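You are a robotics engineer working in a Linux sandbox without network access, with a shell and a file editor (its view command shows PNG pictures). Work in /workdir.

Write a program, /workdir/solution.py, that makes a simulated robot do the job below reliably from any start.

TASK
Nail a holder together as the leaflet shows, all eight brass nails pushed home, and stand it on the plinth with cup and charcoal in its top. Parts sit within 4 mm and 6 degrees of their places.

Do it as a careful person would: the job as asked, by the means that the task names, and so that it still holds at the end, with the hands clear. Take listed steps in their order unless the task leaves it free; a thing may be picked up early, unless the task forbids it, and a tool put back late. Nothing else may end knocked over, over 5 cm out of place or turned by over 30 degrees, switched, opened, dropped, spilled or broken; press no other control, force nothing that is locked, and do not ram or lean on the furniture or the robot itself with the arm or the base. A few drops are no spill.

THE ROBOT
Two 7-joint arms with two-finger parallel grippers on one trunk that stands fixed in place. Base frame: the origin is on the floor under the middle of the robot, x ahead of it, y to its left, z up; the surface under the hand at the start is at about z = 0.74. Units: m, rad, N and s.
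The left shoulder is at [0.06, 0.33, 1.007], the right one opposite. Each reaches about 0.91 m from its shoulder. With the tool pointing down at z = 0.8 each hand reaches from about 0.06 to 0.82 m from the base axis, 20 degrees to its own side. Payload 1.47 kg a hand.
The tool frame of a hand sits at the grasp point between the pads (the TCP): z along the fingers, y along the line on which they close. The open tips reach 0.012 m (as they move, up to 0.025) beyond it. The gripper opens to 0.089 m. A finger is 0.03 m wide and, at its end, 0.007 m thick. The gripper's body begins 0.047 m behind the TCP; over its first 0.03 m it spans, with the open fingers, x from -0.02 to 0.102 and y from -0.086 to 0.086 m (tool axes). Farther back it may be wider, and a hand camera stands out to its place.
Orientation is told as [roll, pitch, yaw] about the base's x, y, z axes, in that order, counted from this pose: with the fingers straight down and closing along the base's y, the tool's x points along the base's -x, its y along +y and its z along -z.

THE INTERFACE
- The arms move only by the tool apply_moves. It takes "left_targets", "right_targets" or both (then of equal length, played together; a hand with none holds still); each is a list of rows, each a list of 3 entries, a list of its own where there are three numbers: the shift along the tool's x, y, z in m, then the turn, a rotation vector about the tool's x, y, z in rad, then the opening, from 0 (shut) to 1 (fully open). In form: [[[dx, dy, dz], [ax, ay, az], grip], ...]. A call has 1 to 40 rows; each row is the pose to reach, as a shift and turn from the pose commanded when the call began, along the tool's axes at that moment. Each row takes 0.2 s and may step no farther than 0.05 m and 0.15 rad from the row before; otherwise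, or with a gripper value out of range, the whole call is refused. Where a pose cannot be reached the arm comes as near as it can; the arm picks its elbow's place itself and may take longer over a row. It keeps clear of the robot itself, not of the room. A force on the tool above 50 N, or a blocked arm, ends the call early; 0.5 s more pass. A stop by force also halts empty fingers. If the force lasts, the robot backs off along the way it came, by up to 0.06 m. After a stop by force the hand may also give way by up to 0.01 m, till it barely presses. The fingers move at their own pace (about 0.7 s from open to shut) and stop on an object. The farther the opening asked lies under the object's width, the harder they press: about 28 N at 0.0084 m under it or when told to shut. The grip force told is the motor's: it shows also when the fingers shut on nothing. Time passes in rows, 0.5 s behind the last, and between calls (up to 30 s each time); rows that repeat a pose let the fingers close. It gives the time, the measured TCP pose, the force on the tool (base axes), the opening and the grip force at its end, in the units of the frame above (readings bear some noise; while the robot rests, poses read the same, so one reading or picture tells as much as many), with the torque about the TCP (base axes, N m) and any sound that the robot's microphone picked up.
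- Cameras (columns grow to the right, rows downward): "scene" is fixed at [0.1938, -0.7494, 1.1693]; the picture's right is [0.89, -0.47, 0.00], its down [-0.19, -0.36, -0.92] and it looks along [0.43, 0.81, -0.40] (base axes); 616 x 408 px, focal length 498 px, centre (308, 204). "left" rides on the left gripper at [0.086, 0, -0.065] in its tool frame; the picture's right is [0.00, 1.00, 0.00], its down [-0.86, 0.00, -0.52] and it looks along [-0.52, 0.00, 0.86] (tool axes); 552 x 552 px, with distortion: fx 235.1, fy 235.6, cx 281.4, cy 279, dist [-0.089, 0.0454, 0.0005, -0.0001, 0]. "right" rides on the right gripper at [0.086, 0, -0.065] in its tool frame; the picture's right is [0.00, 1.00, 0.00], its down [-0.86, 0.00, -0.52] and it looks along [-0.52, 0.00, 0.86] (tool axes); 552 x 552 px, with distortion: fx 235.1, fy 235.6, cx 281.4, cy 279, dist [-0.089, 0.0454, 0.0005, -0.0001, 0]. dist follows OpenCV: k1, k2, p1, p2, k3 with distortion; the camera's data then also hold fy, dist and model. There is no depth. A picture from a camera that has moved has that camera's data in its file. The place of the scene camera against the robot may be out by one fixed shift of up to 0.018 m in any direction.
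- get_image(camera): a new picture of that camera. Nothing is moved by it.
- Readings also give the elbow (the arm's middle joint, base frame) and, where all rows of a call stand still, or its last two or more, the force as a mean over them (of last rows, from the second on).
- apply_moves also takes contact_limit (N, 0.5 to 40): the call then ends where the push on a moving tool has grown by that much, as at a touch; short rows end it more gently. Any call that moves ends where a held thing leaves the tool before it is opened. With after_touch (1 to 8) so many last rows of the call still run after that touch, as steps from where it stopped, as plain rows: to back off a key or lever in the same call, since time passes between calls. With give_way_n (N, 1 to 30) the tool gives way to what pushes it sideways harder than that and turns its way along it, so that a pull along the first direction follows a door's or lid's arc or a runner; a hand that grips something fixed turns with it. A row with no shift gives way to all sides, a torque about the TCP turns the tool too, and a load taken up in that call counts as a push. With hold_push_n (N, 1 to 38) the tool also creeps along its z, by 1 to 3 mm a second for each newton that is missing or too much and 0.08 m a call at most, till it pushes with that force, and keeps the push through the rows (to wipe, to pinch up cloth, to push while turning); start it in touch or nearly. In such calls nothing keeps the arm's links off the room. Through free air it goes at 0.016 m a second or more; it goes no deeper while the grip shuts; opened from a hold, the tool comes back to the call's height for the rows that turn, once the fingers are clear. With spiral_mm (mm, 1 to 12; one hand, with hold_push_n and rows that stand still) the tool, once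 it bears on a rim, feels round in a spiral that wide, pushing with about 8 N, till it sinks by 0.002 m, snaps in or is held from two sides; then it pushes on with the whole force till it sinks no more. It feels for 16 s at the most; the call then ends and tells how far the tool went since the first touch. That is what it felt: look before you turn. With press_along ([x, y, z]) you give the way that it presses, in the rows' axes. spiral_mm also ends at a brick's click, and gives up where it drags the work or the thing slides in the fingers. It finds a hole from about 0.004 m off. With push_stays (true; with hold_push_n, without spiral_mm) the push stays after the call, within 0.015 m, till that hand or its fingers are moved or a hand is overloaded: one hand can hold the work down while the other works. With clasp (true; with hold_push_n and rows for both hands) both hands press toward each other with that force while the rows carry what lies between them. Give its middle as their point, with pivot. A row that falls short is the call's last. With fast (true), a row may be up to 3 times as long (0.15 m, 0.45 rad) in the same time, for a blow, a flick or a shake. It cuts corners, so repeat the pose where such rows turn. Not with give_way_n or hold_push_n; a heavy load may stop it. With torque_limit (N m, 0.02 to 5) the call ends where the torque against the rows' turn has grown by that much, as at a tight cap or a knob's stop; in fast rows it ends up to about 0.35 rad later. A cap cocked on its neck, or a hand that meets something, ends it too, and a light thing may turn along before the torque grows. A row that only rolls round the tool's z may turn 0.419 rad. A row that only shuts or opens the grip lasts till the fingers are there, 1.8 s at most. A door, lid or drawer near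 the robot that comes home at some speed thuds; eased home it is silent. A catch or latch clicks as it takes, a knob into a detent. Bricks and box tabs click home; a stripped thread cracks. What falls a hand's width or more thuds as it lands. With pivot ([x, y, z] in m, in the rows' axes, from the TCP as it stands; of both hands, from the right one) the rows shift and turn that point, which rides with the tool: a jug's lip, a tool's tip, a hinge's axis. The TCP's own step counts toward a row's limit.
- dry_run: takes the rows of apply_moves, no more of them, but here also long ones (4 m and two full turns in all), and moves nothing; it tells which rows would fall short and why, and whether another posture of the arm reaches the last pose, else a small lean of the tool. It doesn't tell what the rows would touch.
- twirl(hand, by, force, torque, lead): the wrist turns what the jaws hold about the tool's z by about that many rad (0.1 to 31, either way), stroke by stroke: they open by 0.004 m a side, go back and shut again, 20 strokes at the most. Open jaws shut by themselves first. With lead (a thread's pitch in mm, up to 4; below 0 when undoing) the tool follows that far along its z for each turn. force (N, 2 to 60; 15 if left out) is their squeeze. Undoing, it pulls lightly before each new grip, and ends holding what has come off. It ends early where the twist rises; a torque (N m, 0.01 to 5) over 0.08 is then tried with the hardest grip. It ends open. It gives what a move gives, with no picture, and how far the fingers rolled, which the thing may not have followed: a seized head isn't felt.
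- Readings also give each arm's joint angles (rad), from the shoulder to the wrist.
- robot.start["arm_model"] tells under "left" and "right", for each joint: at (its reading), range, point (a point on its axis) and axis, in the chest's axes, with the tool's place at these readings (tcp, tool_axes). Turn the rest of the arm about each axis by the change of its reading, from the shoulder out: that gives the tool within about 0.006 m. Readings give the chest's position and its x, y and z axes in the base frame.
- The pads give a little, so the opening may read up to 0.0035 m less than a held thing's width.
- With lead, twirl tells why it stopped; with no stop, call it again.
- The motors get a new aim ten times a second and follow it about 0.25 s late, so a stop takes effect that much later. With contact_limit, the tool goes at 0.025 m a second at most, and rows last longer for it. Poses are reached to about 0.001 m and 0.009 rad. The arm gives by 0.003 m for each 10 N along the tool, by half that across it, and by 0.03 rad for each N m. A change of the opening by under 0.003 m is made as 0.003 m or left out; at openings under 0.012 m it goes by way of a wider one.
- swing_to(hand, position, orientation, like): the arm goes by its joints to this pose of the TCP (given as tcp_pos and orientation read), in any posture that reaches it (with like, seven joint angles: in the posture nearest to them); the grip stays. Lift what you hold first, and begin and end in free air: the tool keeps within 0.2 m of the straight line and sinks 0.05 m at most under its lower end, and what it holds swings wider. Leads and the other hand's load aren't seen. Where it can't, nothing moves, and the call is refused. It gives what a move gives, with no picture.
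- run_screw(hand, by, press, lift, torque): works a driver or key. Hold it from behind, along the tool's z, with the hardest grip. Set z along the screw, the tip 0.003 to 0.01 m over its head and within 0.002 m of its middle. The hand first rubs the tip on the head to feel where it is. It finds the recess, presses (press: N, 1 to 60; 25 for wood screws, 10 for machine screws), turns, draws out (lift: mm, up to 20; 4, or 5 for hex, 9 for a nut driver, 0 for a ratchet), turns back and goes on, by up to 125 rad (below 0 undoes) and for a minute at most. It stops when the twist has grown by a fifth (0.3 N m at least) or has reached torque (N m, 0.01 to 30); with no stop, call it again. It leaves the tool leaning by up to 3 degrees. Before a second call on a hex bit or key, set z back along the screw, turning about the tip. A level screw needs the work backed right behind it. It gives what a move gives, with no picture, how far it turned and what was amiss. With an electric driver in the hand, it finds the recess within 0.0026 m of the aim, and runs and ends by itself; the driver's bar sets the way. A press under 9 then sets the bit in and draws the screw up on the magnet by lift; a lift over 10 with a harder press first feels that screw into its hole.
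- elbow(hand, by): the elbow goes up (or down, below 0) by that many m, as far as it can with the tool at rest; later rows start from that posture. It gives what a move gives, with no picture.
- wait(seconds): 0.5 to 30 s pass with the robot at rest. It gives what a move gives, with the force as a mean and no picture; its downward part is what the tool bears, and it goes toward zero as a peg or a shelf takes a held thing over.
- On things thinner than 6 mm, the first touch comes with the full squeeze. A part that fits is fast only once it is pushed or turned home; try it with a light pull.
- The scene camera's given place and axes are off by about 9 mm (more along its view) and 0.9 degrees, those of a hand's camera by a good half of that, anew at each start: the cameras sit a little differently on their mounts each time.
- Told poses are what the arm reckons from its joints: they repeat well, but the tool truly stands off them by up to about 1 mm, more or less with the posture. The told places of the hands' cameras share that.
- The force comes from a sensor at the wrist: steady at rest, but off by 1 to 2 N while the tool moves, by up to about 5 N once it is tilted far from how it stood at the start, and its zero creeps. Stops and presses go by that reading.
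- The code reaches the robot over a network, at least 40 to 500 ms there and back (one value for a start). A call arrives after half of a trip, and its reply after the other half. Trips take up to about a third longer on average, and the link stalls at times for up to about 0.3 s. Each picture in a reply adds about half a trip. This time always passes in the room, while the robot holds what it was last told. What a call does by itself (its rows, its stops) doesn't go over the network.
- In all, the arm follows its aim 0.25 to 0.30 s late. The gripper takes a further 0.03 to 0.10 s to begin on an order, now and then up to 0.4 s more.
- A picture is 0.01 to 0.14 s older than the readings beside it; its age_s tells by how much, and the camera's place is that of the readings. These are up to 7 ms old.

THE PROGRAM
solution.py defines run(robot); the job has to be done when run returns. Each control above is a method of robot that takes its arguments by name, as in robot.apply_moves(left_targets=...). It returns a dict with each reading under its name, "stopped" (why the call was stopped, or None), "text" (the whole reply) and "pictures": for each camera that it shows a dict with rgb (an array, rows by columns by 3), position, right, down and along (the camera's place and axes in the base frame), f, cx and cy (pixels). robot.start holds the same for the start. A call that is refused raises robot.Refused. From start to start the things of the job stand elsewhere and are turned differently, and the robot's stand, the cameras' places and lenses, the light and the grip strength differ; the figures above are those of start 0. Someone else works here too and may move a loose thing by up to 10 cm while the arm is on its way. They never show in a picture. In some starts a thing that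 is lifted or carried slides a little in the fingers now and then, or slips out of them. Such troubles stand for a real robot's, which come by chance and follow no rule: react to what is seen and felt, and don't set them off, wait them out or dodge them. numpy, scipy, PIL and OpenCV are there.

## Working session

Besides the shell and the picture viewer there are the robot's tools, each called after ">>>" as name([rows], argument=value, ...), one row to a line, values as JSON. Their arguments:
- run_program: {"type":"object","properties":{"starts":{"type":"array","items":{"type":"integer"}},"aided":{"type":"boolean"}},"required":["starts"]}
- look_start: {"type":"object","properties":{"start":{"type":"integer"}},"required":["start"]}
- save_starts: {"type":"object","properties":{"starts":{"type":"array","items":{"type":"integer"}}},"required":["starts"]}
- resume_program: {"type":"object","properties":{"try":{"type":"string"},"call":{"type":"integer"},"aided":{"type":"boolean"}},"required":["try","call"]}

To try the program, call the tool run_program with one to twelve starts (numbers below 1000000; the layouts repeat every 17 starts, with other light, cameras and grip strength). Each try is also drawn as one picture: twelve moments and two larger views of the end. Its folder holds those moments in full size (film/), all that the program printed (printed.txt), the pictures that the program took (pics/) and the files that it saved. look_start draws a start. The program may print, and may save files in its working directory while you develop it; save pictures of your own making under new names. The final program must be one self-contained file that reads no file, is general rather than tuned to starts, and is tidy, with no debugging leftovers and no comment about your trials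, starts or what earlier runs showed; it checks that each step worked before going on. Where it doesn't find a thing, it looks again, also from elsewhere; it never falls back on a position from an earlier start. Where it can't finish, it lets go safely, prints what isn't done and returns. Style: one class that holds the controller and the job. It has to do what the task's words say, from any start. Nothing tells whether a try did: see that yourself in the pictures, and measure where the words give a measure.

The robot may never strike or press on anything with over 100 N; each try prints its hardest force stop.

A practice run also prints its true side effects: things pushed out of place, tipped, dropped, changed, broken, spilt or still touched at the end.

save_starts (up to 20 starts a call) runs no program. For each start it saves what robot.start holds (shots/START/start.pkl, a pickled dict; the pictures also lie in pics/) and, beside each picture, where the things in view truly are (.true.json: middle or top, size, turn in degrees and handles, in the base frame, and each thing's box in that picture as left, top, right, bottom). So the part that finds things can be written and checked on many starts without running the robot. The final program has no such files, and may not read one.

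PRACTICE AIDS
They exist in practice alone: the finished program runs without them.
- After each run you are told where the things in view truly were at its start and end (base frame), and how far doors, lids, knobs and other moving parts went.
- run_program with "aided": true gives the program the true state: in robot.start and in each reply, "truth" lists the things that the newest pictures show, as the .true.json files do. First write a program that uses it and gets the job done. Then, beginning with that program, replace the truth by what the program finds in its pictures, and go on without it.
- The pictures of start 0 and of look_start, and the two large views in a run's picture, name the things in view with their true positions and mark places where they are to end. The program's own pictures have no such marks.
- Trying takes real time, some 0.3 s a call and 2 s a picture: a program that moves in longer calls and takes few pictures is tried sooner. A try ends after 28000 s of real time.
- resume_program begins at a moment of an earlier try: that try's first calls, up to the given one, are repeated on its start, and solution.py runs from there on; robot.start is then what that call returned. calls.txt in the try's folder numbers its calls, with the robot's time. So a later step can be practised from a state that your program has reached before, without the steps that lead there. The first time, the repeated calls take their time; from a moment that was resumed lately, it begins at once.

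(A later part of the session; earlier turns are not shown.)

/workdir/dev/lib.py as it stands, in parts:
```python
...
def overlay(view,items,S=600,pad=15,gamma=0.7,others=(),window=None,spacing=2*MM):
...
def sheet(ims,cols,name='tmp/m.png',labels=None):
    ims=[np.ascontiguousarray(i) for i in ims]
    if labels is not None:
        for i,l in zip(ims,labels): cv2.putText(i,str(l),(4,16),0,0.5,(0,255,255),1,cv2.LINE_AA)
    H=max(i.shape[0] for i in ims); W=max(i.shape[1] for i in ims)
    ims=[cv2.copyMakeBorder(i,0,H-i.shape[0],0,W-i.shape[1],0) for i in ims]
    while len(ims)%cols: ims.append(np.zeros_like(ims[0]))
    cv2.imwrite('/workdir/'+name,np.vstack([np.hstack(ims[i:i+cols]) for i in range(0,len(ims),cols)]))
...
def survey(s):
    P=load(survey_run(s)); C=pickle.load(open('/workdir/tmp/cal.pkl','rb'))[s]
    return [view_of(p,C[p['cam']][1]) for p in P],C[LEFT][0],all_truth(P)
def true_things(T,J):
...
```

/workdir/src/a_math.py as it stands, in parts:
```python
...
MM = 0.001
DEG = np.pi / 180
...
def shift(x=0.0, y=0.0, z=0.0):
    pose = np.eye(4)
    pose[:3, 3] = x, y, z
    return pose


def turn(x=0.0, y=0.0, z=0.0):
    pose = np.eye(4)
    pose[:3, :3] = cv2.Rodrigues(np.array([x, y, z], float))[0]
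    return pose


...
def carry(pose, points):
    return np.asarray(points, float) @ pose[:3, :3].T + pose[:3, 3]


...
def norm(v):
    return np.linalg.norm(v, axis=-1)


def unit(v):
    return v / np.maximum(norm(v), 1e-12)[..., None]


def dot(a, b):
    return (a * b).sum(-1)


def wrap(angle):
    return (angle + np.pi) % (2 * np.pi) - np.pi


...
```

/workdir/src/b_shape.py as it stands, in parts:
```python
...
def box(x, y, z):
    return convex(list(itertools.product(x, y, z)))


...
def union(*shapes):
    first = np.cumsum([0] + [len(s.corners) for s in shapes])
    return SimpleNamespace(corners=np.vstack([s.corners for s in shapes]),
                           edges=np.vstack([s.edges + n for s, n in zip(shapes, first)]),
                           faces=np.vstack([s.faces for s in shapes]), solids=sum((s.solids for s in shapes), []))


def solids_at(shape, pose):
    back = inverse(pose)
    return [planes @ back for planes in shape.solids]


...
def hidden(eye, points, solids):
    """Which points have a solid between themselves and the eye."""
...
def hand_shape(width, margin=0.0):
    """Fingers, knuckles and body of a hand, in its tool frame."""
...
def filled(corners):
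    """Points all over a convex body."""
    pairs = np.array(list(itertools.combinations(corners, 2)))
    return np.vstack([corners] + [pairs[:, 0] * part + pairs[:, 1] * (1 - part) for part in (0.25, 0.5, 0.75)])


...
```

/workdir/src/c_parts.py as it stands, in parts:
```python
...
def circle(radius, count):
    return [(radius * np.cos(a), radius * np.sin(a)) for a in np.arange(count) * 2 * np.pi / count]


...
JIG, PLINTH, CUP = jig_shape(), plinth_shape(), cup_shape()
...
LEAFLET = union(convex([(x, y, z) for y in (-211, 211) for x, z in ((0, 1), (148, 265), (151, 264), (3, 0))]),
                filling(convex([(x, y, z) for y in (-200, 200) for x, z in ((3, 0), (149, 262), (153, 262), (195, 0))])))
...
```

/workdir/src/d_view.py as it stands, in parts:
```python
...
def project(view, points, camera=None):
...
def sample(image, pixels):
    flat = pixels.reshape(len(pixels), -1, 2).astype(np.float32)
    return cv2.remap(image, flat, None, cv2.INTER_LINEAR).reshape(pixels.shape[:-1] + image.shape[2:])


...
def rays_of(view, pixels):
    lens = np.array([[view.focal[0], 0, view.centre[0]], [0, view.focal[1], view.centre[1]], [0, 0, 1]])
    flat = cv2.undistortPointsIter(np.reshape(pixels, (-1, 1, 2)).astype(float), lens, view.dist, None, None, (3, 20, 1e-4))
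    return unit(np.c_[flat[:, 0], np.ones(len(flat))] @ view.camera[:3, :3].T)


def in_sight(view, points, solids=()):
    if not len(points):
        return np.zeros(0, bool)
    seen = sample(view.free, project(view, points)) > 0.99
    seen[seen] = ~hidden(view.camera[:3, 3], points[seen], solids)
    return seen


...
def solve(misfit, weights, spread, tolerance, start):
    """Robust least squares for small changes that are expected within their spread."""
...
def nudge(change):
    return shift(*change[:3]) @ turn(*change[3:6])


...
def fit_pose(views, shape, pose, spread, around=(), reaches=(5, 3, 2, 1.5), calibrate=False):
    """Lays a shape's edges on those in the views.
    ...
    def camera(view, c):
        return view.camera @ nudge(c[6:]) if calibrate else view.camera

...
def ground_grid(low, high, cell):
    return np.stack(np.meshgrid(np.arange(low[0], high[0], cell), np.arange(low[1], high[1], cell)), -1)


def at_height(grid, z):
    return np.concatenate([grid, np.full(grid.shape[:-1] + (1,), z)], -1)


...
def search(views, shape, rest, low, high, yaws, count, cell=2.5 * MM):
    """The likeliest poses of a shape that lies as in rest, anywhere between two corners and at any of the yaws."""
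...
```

View /workdir/tmp/m.png

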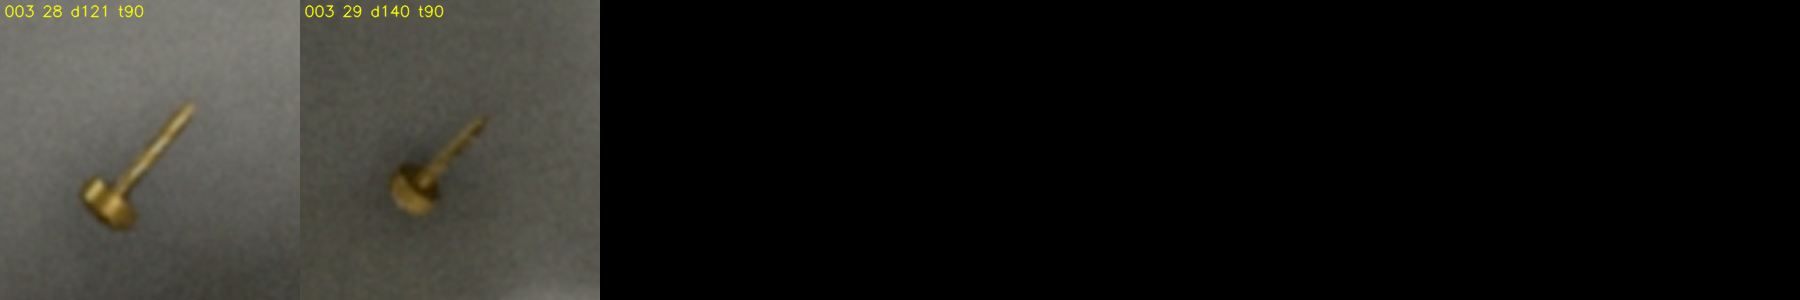

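```bash
cd /workdir && cat >> src/c_parts.py <<'EOF'

# A nail as balls (x, y, z, radius), with its origin in the middle of the head and z toward the point.
NAIL_LENGTH, HEAD_RADIUS, HEAD_HALF = 20 * MM, 4.5 * MM, 2 * MM
NAIL_BALLS = np.array([(0, 0, z, 1.1) for z in np.linspace(2.5, 19, 18)] + [(x, y, 0, 2) for x, y in circle(2.7, 12)] + [(0, 0, 0, 2.1)]) * MM
NAIL = union(box((-4.5, 4.5), (-4.5, 4.5), (-2, 2)), box((-1, 1), (-1, 1), (2, 20)))
NAIL_REST = shift(z=HEAD_RADIUS) @ turn(y=90 * DEG)
EOF
cat > src/e_nail.py <<'EOF'


# Nails in pictures.

def yellowness(tone):
    return (tone[..., 1] - tone[..., 2]) / (tone[..., 1] + 0.3)


def unhidden(view, solids):
    """The pixels through which the table is seen."""
    free = view.free.copy()
    for corners in solids:
        points = filled(corners)
        points = points[unit(points - view.camera[:3, 3]) @ view.camera[:3, 2] > 0.35]
        if len(points) > 2:
            cv2.fillConvexPoly(free, cv2.convexHull(project(view, points).round().astype(np.int32)), 0)
    return cv2.erode(free, np.ones((3, 3)))


def brass_spots(views, solids, low, high, z):
    """Places at a height where the pictures agree on something small and yellow, the plainest first."""
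    cell = 1.5 * MM
    points = at_height(ground_grid(low, high, cell), z)
    maps, spots = [], []
    for view in views:
        yellow = cv2.morphologyEx(cv2.GaussianBlur(yellowness(view.tone), (0, 0), 0.8), cv2.MORPH_TOPHAT, np.ones((17, 17)))
        maps.append(cv2.dilate(yellow, np.ones((3, 3))))
        plan = cv2.GaussianBlur(sample(yellow * view.free, project(view, points)), (0, 0), 1.5)
        peaks = points[(plan > 0.05) & (plan == cv2.dilate(plan, np.ones((13, 13)))) & (norm(points - view.camera[:3, 3]) < 0.45)]
        spots.append(peaks[in_sight(view, peaks, solids)])
    spots = np.vstack(spots)
    if not len(spots):
        return []
    weights = np.array([in_sight(view, spots, solids) / (1 + (norm(spots - view.camera[:3, 3]) / 0.35) ** 6) for view in views])
    values = np.array([sample(yellow, project(view, spots)) for view, yellow in zip(views, maps)])
    plain = ((weights * np.sqrt(values)).sum(0) / (weights.sum(0) + 0.1)) ** 2
    found = []
    for i in np.argsort(-plain):
        if plain[i] > 0.03 and all(norm(spots[i] - spot) > 12 * MM for _, spot in found):
            found.append((plain[i], spots[i]))
    return found
EOF
python3 - <<'EOF'
s=open('/workdir/src/e_nail.py').read()
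a=s.index("def unhidden"); b=s.index("def brass_spots")
open('/workdir/src/e_nail.py','w').write(s[:a]+s[b:])
EOF
cat >> dev/lib.py <<'EOF'
def known_solids(s,V,J,T):
    O=true_things(T,J)
    if not any(o[0]=='leaflet' for o in O):
        c=J[:2,3]; p=search(V,LEAFLET,shift(z=0.74),c+(0.05,-0.15),c+(0.25,0.15),np.arange(-10,11,2)*DEG,1,5*MM)[0][1]
        O.append(('leaflet',LEAFLET,fit_pose(V,LEAFLET,p,[0.01,0.01,0.001,0.002,0.002,0.1],solids_at(JIG,J))[0]))
    return O,sum((solids_at(o[1],o[2]) for o in O),[])
EOF
cat > dev/t_spots.py <<'EOF'
exec(open('dev/lib.py').read())
for s in map(int,sys.argv[1:]):
    V,J,T=survey(s); O,S=known_solids(s,V,J,T); c=J[:2,3]; t0=time.time()
    pickle.dump([(o[0],o[2]) for o in O],open('tmp/O%d.pkl'%s,'wb'))
    F=brass_spots(V,S,c+(-0.3,-0.62),c+(0.32,0.5),0.7445)
    N=np.array([t['centre'] for t in T if t['name']=='brass dome nail'])
    d=[norm(N-p).min() for _,p in F]
    print(s,'true',[round(float(f[0]),2) for f,e in zip(F,d) if e<0.014],'false',[(round(float(f[0]),2),tuple((f[1][:2]-c).round(2).tolist())) for f,e in zip(F,d) if e>=0.014][:4],len(F),round(time.time()-t0,1))
EOF
(python3 dev/t_spots.py 0 1 2 3 4 5 6 7 8 > tmp/a.txt & python3 dev/t_spots.py 9 10 11 12 13 14 15 16 > tmp/b.txt; wait; cat tmp/a.txt tmp/b.txt)
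```

```text
0 true [0.23, 0.21, 0.21, 0.21, 0.21, 0.2, 0.19, 0.18] false [] 8 0.6
1 true [0.24, 0.24, 0.23, 0.22, 0.21, 0.21, 0.2, 0.2] false [(0.11, (-0.23, 0.38)), (0.09, (-0.17, 0.38)), (0.09, (-0.02, -0.2)), (0.07, (-0.22, 0.23))] 20 0.4
2 true [0.22, 0.2, 0.19, 0.18, 0.18, 0.18, 0.15, 0.15] false [(0.09, (0.02, -0.28)), (0.08, (-0.23, 0.33)), (0.08, (0.07, 0.21)), (0.07, (0.0, -0.29))] 16 0.4
3 true [0.27, 0.26, 0.26, 0.25, 0.23, 0.23, 0.22, 0.21] false [(0.08, (-0.03, 0.32)), (0.07, (0.08, 0.15)), (0.05, (0.1, 0.3)), (0.04, (-0.01, -0.25))] 14 0.4
4 true [0.24, 0.24, 0.23, 0.23, 0.22, 0.21, 0.19, 0.17] false [(0.05, (0.07, 0.24)), (0.04, (-0.23, 0.19)), (0.04, (0.11, 0.35)), (0.04, (-0.24, -0.01))] 15 0.5
5 true [0.23, 0.23, 0.23, 0.22, 0.21, 0.21, 0.19, 0.18] false [(0.07, (-0.0, -0.18)), (0.07, (-0.06, 0.33)), (0.05, (-0.03, -0.26)), (0.04, (-0.24, 0.38))] 13 0.5
6 true [0.26, 0.26, 0.25, 0.24, 0.23, 0.23, 0.23, 0.18] false [(0.05, (-0.08, -0.22)), (0.04, (-0.13, 0.25)), (0.04, (-0.24, 0.28)), (0.03, (-0.26, 0.23))] 14 0.6
7 true [0.27, 0.26, 0.25, 0.23, 0.23, 0.23, 0.23, 0.22] false [(0.07, (0.0, 0.25)), (0.06, (-0.13, 0.15)), (0.06, (-0.21, 0.23)), (0.06, (-0.14, 0.2))] 18 0.4
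8 true [0.23, 0.22, 0.2, 0.19, 0.19, 0.18, 0.18, 0.17] false [(0.07, (-0.06, -0.25)), (0.05, (0.01, -0.21))] 10 0.7
9 true [0.24, 0.22, 0.21, 0.21, 0.2, 0.2, 0.18, 0.18] false [] 8 0.6
10 true [0.2, 0.18, 0.17, 0.17, 0.16, 0.16, 0.15, 0.14] false [(0.07, (0.0, 0.24)), (0.07, (-0.04, -0.2)), (0.05, (0.11, 0.37)), (0.05, (-0.01, 0.26))] 13 0.5
11 true [0.2, 0.2, 0.2, 0.19, 0.19, 0.18, 0.17, 0.17] false [(0.07, (0.02, 0.22)), (0.05, (0.13, -0.23)), (0.05, (-0.24, 0.27))] 11 0.5
12 true [0.25, 0.23, 0.23, 0.21, 0.2, 0.2, 0.19, 0.18] false [(0.08, (-0.02, -0.29)), (0.07, (0.04, -0.2)), (0.05, (-0.03, 0.23)), (0.05, (0.14, -0.24))] 13 0.5
13 true [0.26, 0.26, 0.25, 0.25, 0.24, 0.21, 0.21, 0.2] false [(0.1, (-0.0, -0.17)), (0.08, (-0.04, 0.33)), (0.05, (0.13, -0.22)), (0.04, (-0.07, 0.32))] 12 0.4
14 true [0.27, 0.22, 0.21, 0.21, 0.21, 0.2, 0.2, 0.18] false [(0.05, (-0.02, 0.35)), (0.04, (-0.03, -0.2))] 10 0.4
15 true [0.26, 0.21, 0.2, 0.19, 0.18, 0.17, 0.16, 0.14] false [(0.06, (0.13, -0.24))] 9 0.4
16 true [0.21, 0.21, 0.2, 0.2, 0.2, 0.19, 0.18, 0.18] false [(0.04, (0.17, 0.19))] 9 0.4
```

```bash
cd /workdir && cat >> src/e_nail.py <<'EOF'


def patch_of(view, centre, radius, solids=()):
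    """The rays and colours of the pixels that look freely at a small ball of space."""
    eye = view.camera[:3, 3]
    distance = norm(centre - eye)
    if unit(centre - eye) @ view.camera[:3, 2] < 0.55:
        return None
    half = int(2 * radius / distance * view.focal[0]) + 2
    pixels = (ground_grid((-half, -half), (half, half), 1) + project(view, centre).round()).reshape(-1, 2).astype(int)
    pixels = pixels[((pixels >= 0) & (pixels < view.free.shape[::-1])).all(1)]
    if len(pixels) < 100:
        return None
    rays = rays_of(view, pixels)
    keep = norm(eye + distance * rays - centre) < radius
    keep[keep] = ~hidden(eye, eye + distance * rays[keep], list(solids) + solids_at(hand_shape(view.width), view.tool))
    if keep.sum() < 100:
        return None
    colours = view.tone[pixels[keep, 1], pixels[keep, 0]]
    return SimpleNamespace(eye=eye, rays=rays[keep], blur=0.4 * distance / view.focal[0], yellow=yellowness(colours),
                           colours=np.linalg.qr(colours - colours.mean(0))[0])


def nail_cover(patch, pose, blur):
    """How much of each pixel a nail covers, scaled to mean 0 and length 1."""
    balls = carry(pose, NAIL_BALLS[:, :3]) - patch.eye
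    outside = (np.sqrt(np.maximum(dot(balls, balls) - (patch.rays @ balls.T) ** 2, 0)) - NAIL_BALLS[:, 3]).min(1)
    cover = -np.tanh(outside / (2 * np.hypot(patch.blur, blur)))
    return unit(cover - cover.mean())


def likeness(patches, pose, blur=0.0):
    """How well yellow pixels and a nail at the pose go together, up to 1."""
    return np.average([nail_cover(p, pose, blur) @ unit(p.yellow - p.yellow.mean()) for p in patches],
                      weights=[len(p.rays) for p in patches])


def fit_nail(patches, guesses, spread):
    """Lays a nail on the patches, from the best of the guesses. Gives its pose and its likeness."""
    patches = [patch for patch in patches if patch]
    if not patches:
        return guesses[0], 0.0
    pose, change = max(guesses, key=lambda guess: likeness(patches, guess, 0.6 * MM)), np.zeros(6)

    def misfit(c):
        covers = [nail_cover(p, pose @ nudge(c), blur) for p in patches]
        return np.concatenate([(cover - p.colours @ (cover @ p.colours)) * len(cover) ** 0.5 for p, cover in zip(patches, covers)])

    for blur in np.array([1, 1, 0.6, 0.6, 0.3, 0.3, 0, 0, 0, 0]) * MM:
        change = solve(misfit, 0.1, np.maximum(spread, 1e-7), 10, change)
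    return pose @ nudge(change), likeness(patches, pose @ nudge(change))


def lying_nail(views, spot, solids):
    """The pose and the likeness of a nail that lies at a spot."""
    patches = [patch_of(view, spot, 26 * MM, solids) for view in views if in_sight(view, spot[None], solids)[0]]
    guesses = [shift(*spot) @ turn(z=yaw) @ turn(y=90 * DEG) @ shift(z=-along)
               for yaw in np.arange(0, 360, 12) * DEG for along in (0, 3 * MM, 8 * MM)]
    return fit_nail(sorted(filter(None, patches), key=lambda patch: patch.blur)[:3], guesses, [0.3 * MM, 0.01, 0.01, 0.5, 0.02, 0])
EOF
cat > dev/t_nail.py <<'EOF'
exec(open('dev/lib.py').read())
ims=[];lab=[]
def draw(v,pose,S=150,h=25):
    uv=project(v,carry(pose,[0,0,0.009])); im=overlay(v,[],S,gamma=0.8,window=(*uv,h)); k=S/2/h
    for q in project(v,carry(pose,[[0,0,0],[0,0,0.02],[0,0.0045,0],[0,-.0045,0]])): cv2.circle(im,tuple(((q-uv+h)*k*8).astype(int)),10,(255,255,0),-1,cv2.LINE_AA,3)
    return im
for s in map(int,sys.argv[1:]):
    V,J,T=survey(s); O,S=known_solids(s,V,J,T); c=J[:2,3]; t0=time.time()
    F=brass_spots(V,S,c+(-0.3,-0.62),c+(0.32,0.5),0.7445)[:8]
    N=[t for t in T if t['name']=='brass dome nail']; out=[]; R=[]
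    for _,p in F:
        pose,like=lying_nail(V,p,S); m=carry(pose,[0,0,0.009]); t=min(N,key=lambda t:norm(t['centre']-m)); R.append(pose)
        out.append('%.2f e%.1f a%.0f%s'%(like,norm(t['centre'][:2]-m[:2])/MM,wrap(np.arctan2(pose[1,2],pose[0,2])-t['yaw']*DEG)/DEG,'' if t.get('tilt')==90 else ' t%s'%t.get('tilt')))
        v=min([v for v in V if in_sight(v,p[None],S)[0]],key=lambda v:norm(v.camera[:3,3]-p)); ims.append(draw(v,pose)); lab.append('%d %.2f'%(s,like))
    print(s,' | '.join(out),round(time.time()-t0,1)); pickle.dump(R,open('tmp/N%d.pkl'%s,'wb'))
sheet(ims,8,labels=lab)
EOF
python3 dev/t_nail.py 0 1 2 5 8 12 15 16
```

```text
0 0.92 e2.3 a1 | 0.91 e0.7 a-0 | 0.91 e1.2 a0 | 0.92 e1.5 a0 | 0.93 e1.4 a-0 | 0.90 e1.3 a-0 | 0.90 e1.5 a0 | 0.92 e1.0 a1 4.1
1 0.92 e0.9 a-0 | 0.92 e1.1 a-0 | 0.89 e1.4 a-0 | 0.91 e1.2 a2 | 0.90 e1.0 a1 | 0.67 e1.7 a1 | 0.92 e0.8 a-1 | 0.83 e0.6 a-1 3.2
2 0.89 e1.4 a-3 | 0.93 e1.0 a-1 | 0.93 e1.8 a-0 | 0.84 e1.8 a0 | 0.85 e0.3 a0 | 0.91 e1.1 a-4 | 0.85 e0.6 a-1 | 0.70 e1.4 a0 3.2
5 0.92 e1.3 a-1 | 0.91 e0.8 a-1 | 0.92 e0.7 a-0 | 0.92 e1.0 a0 | 0.91 e1.1 a1 | 0.91 e1.4 a1 | 0.88 e0.6 a0 | 0.91 e1.4 a-0 3.5
8 0.86 e1.8 a-1 | 0.88 e1.9 a-0 | 0.85 e1.0 a-1 | 0.88 e2.3 a-0 | 0.89 e0.4 a1 | 0.62 e1.3 a-1 | 0.84 e0.2 a-3 | 0.90 e1.5 a0 3.2
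12 0.92 e0.6 a-0 | 0.91 e0.7 a-1 | 0.90 e0.1 a-0 | 0.91 e0.7 a1 | 0.90 e1.3 a-0 | 0.89 e1.8 a-2 | 0.92 e1.3 a-1 | 0.61 e15.8 a176 3.8
15 0.90 e1.3 a-1 | 0.88 e1.6 a0 | 0.65 e1.8 a56 t76 | 0.89 e1.2 a-0 | 0.86 e1.6 a0 | 0.84 e1.0 a2 | 0.90 e0.9 a0 | 0.90 e1.1 a-1 3.3
16 0.90 e2.0 a0 | 0.90 e0.8 a0 | 0.82 e0.7 a-1 | 0.90 e1.1 a-1 | 0.91 e1.2 a0 | 0.86 e1.8 a0 | 0.92 e0.9 a0 | 0.90 e0.5 a-0 3.8
```

View /workdir/tmp/m.png

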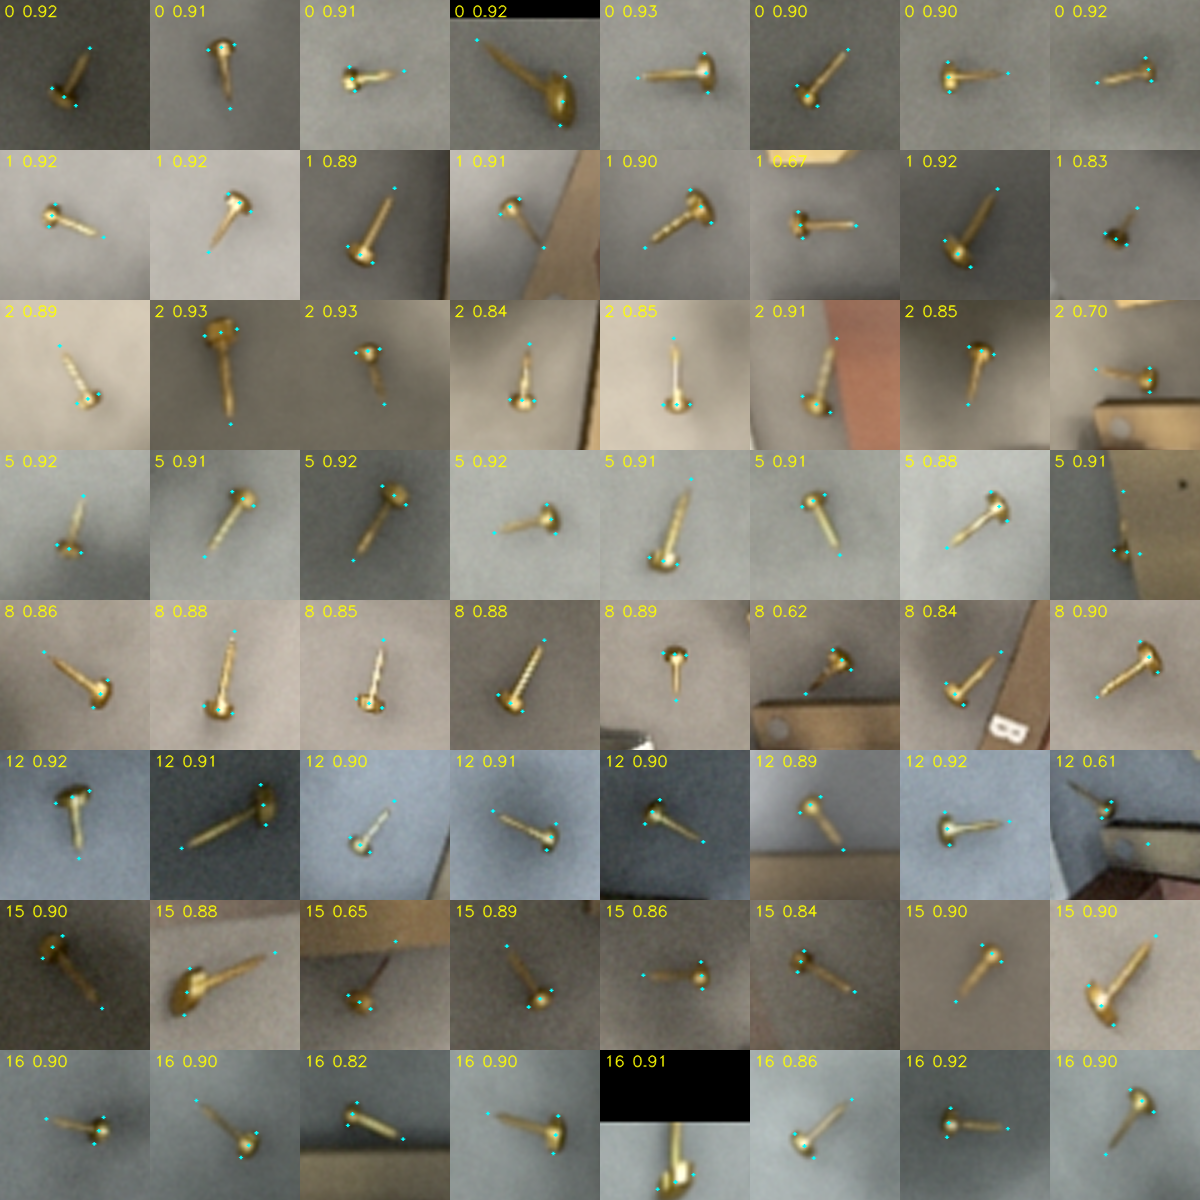

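```bash
cd /workdir && ls -l --time-style=full-iso runs/006_start*/log.txt runs/006_start*/solution.py | awk '{print $7,$9}' | cut -c1-8,19- | sort | head -20; python3 - <<'EOF'
exec(open('dev/lib.py').read())
# where are the wall and table edges, relative to the jig?
ims=[]
for s in (0,6,12,13):
    V,J,T=survey(s); c=J[:2,3]
    G=at_height(ground_grid(c+(-0.4,-0.75),c+(0.45,0.65),0.002),0.74); acc=0;W=0
    O,S=known_solids(s,V,J,T)
    for v in V:
        uv=project(v,G); w=sample(v.free,uv)/(norm(G-v.camera[:3,3])**8); acc=acc+sample(v.rgb,uv)*w[...,None]; W=W+w
    im=(acc/(W[...,None]+1e-9)).astype(np.uint8)[:,:,::-1].transpose(1,0,2)[::-1,::-1].copy()
    for x in np.arange(-0.4,0.45,0.1):
        cv2.putText(im,'%.1f'%x,(0,int((0.45-x)/0.002)+4),0,0.4,(255,255,0))
        for y in np.arange(-0.7,0.65,0.1): cv2.circle(im,(int((0.65-y)/0.002),int((0.45-x)/0.002)),1,(255,255,0),-1)
    for y in np.arange(-0.7,0.65,0.1): cv2.putText(im,'%.1f'%y,(int((0.65-y)/0.002)-12,415),0,0.4,(255,255,0))
    ims.append(im); print([ (t['name'],np.round(t['centre']-J[:3,3],3),t['size']) for t in T if 'switch' in t['name']])
sheet(ims,2)
EOF
```

```text
00:03:33 runs/006_start1/solution.py
00:03:38 runs/006_start0/solution.py
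00:03:38 runs/006_start2/solution.py
00:03:38 runs/006_start8/solution.py
00:03:54 runs/006_start3/solution.py
00:03:56 runs/006_start4/solution.py
00:04:01 runs/006_start5/solution.py
00:04:01 runs/006_start7/solution.py
00:04:07 runs/006_start1/log.txt
00:04:09 runs/006_start8/log.txt
00:04:10 runs/006_start2/log.txt
00:04:11 runs/006_start0/log.txt
00:04:23 runs/006_start3/log.txt
00:04:25 runs/006_start4/log.txt
00:04:31 runs/006_start5/log.txt
00:04:32 runs/006_start7/log.txt
[]
[]Traceback (most recent call last):
  File "<stdin>", line 15, in <module>
KeyError: 'size'
```

View /workdir/tmp/m.png

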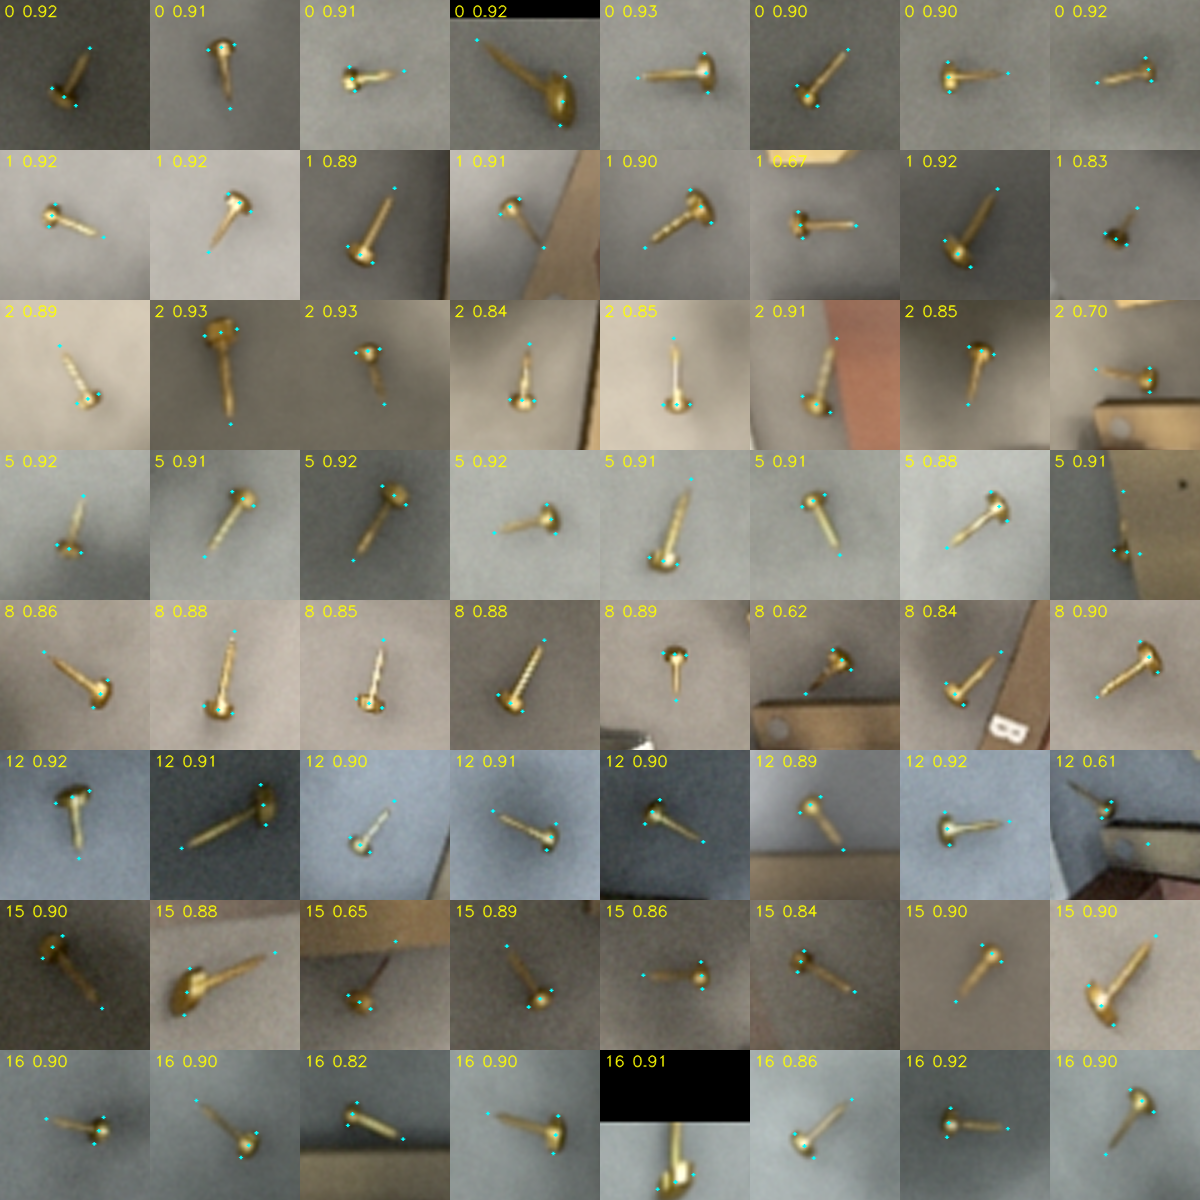

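```bash
cd /workdir && rm -f tmp/m.png; python3 - <<'EOF'
exec(open('dev/lib.py').read())
ims=[]
for s in (0,6,12,13):
    V,J,T=survey(s); c=J[:2,3]
    G=at_height(ground_grid(c+(-0.4,-0.75),c+(0.45,0.65),0.002),0.74); acc=0;W=0
    for v in V:
        uv=project(v,G); w=sample(v.free,uv)/(norm(G-v.camera[:3,3])**8); acc=acc+sample(v.rgb,uv)*w[...,None]; W=W+w
    im=(acc/(W[...,None]+1e-9)).astype(np.uint8)[:,:,::-1].transpose(1,0,2)[::-1,::-1].copy()
    for x in np.arange(-0.4,0.45,0.1):
        cv2.putText(im,'%.1f'%x,(0,int((0.45-x)/0.002)+4),0,0.4,(255,255,0))
        for y in np.arange(-0.7,0.65,0.1): cv2.circle(im,(int((0.65-y)/0.002),int((0.45-x)/0.002)),1,(255,255,0),-1)
    for y in np.arange(-0.7,0.65,0.1): cv2.putText(im,'%.1f'%y,(int((0.65-y)/0.002)-12,415),0,0.4,(255,255,0))
    ims.append(im); print([t for t in T if 'switch' in t['name']],J[:3,3])
sheet(ims,2)
EOF
```

```text
[] [0.58245156 0.1187662  0.74      ]
[] [0.43291381 0.07022175 0.74      ]
[{'name': 'light switch', 'centre': [1.033, -0.4, 1.15], 'handles': [[1.031, -0.4, 1.163]], 'moves': 'turns', 'axis': [0.0, 1.0, 0.0], 'pivot': [1.035, -0.4, 1.15], 'now': 8.0, 'shut_open': [-8.0, 8.0]}] [0.73329374 0.17092331 0.74      ]
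[{'name': 'light switch', 'centre': [0.883, -0.35, 1.15], 'handles': [[0.881, -0.35, 1.163]], 'moves': 'turns', 'axis': [0.0, 1.0, 0.0], 'pivot': [0.885, -0.35, 1.15], 'now': 8.0, 'shut_open': [-8.0, 8.0]}] [0.58303929 0.21967434 0.74      ]
```

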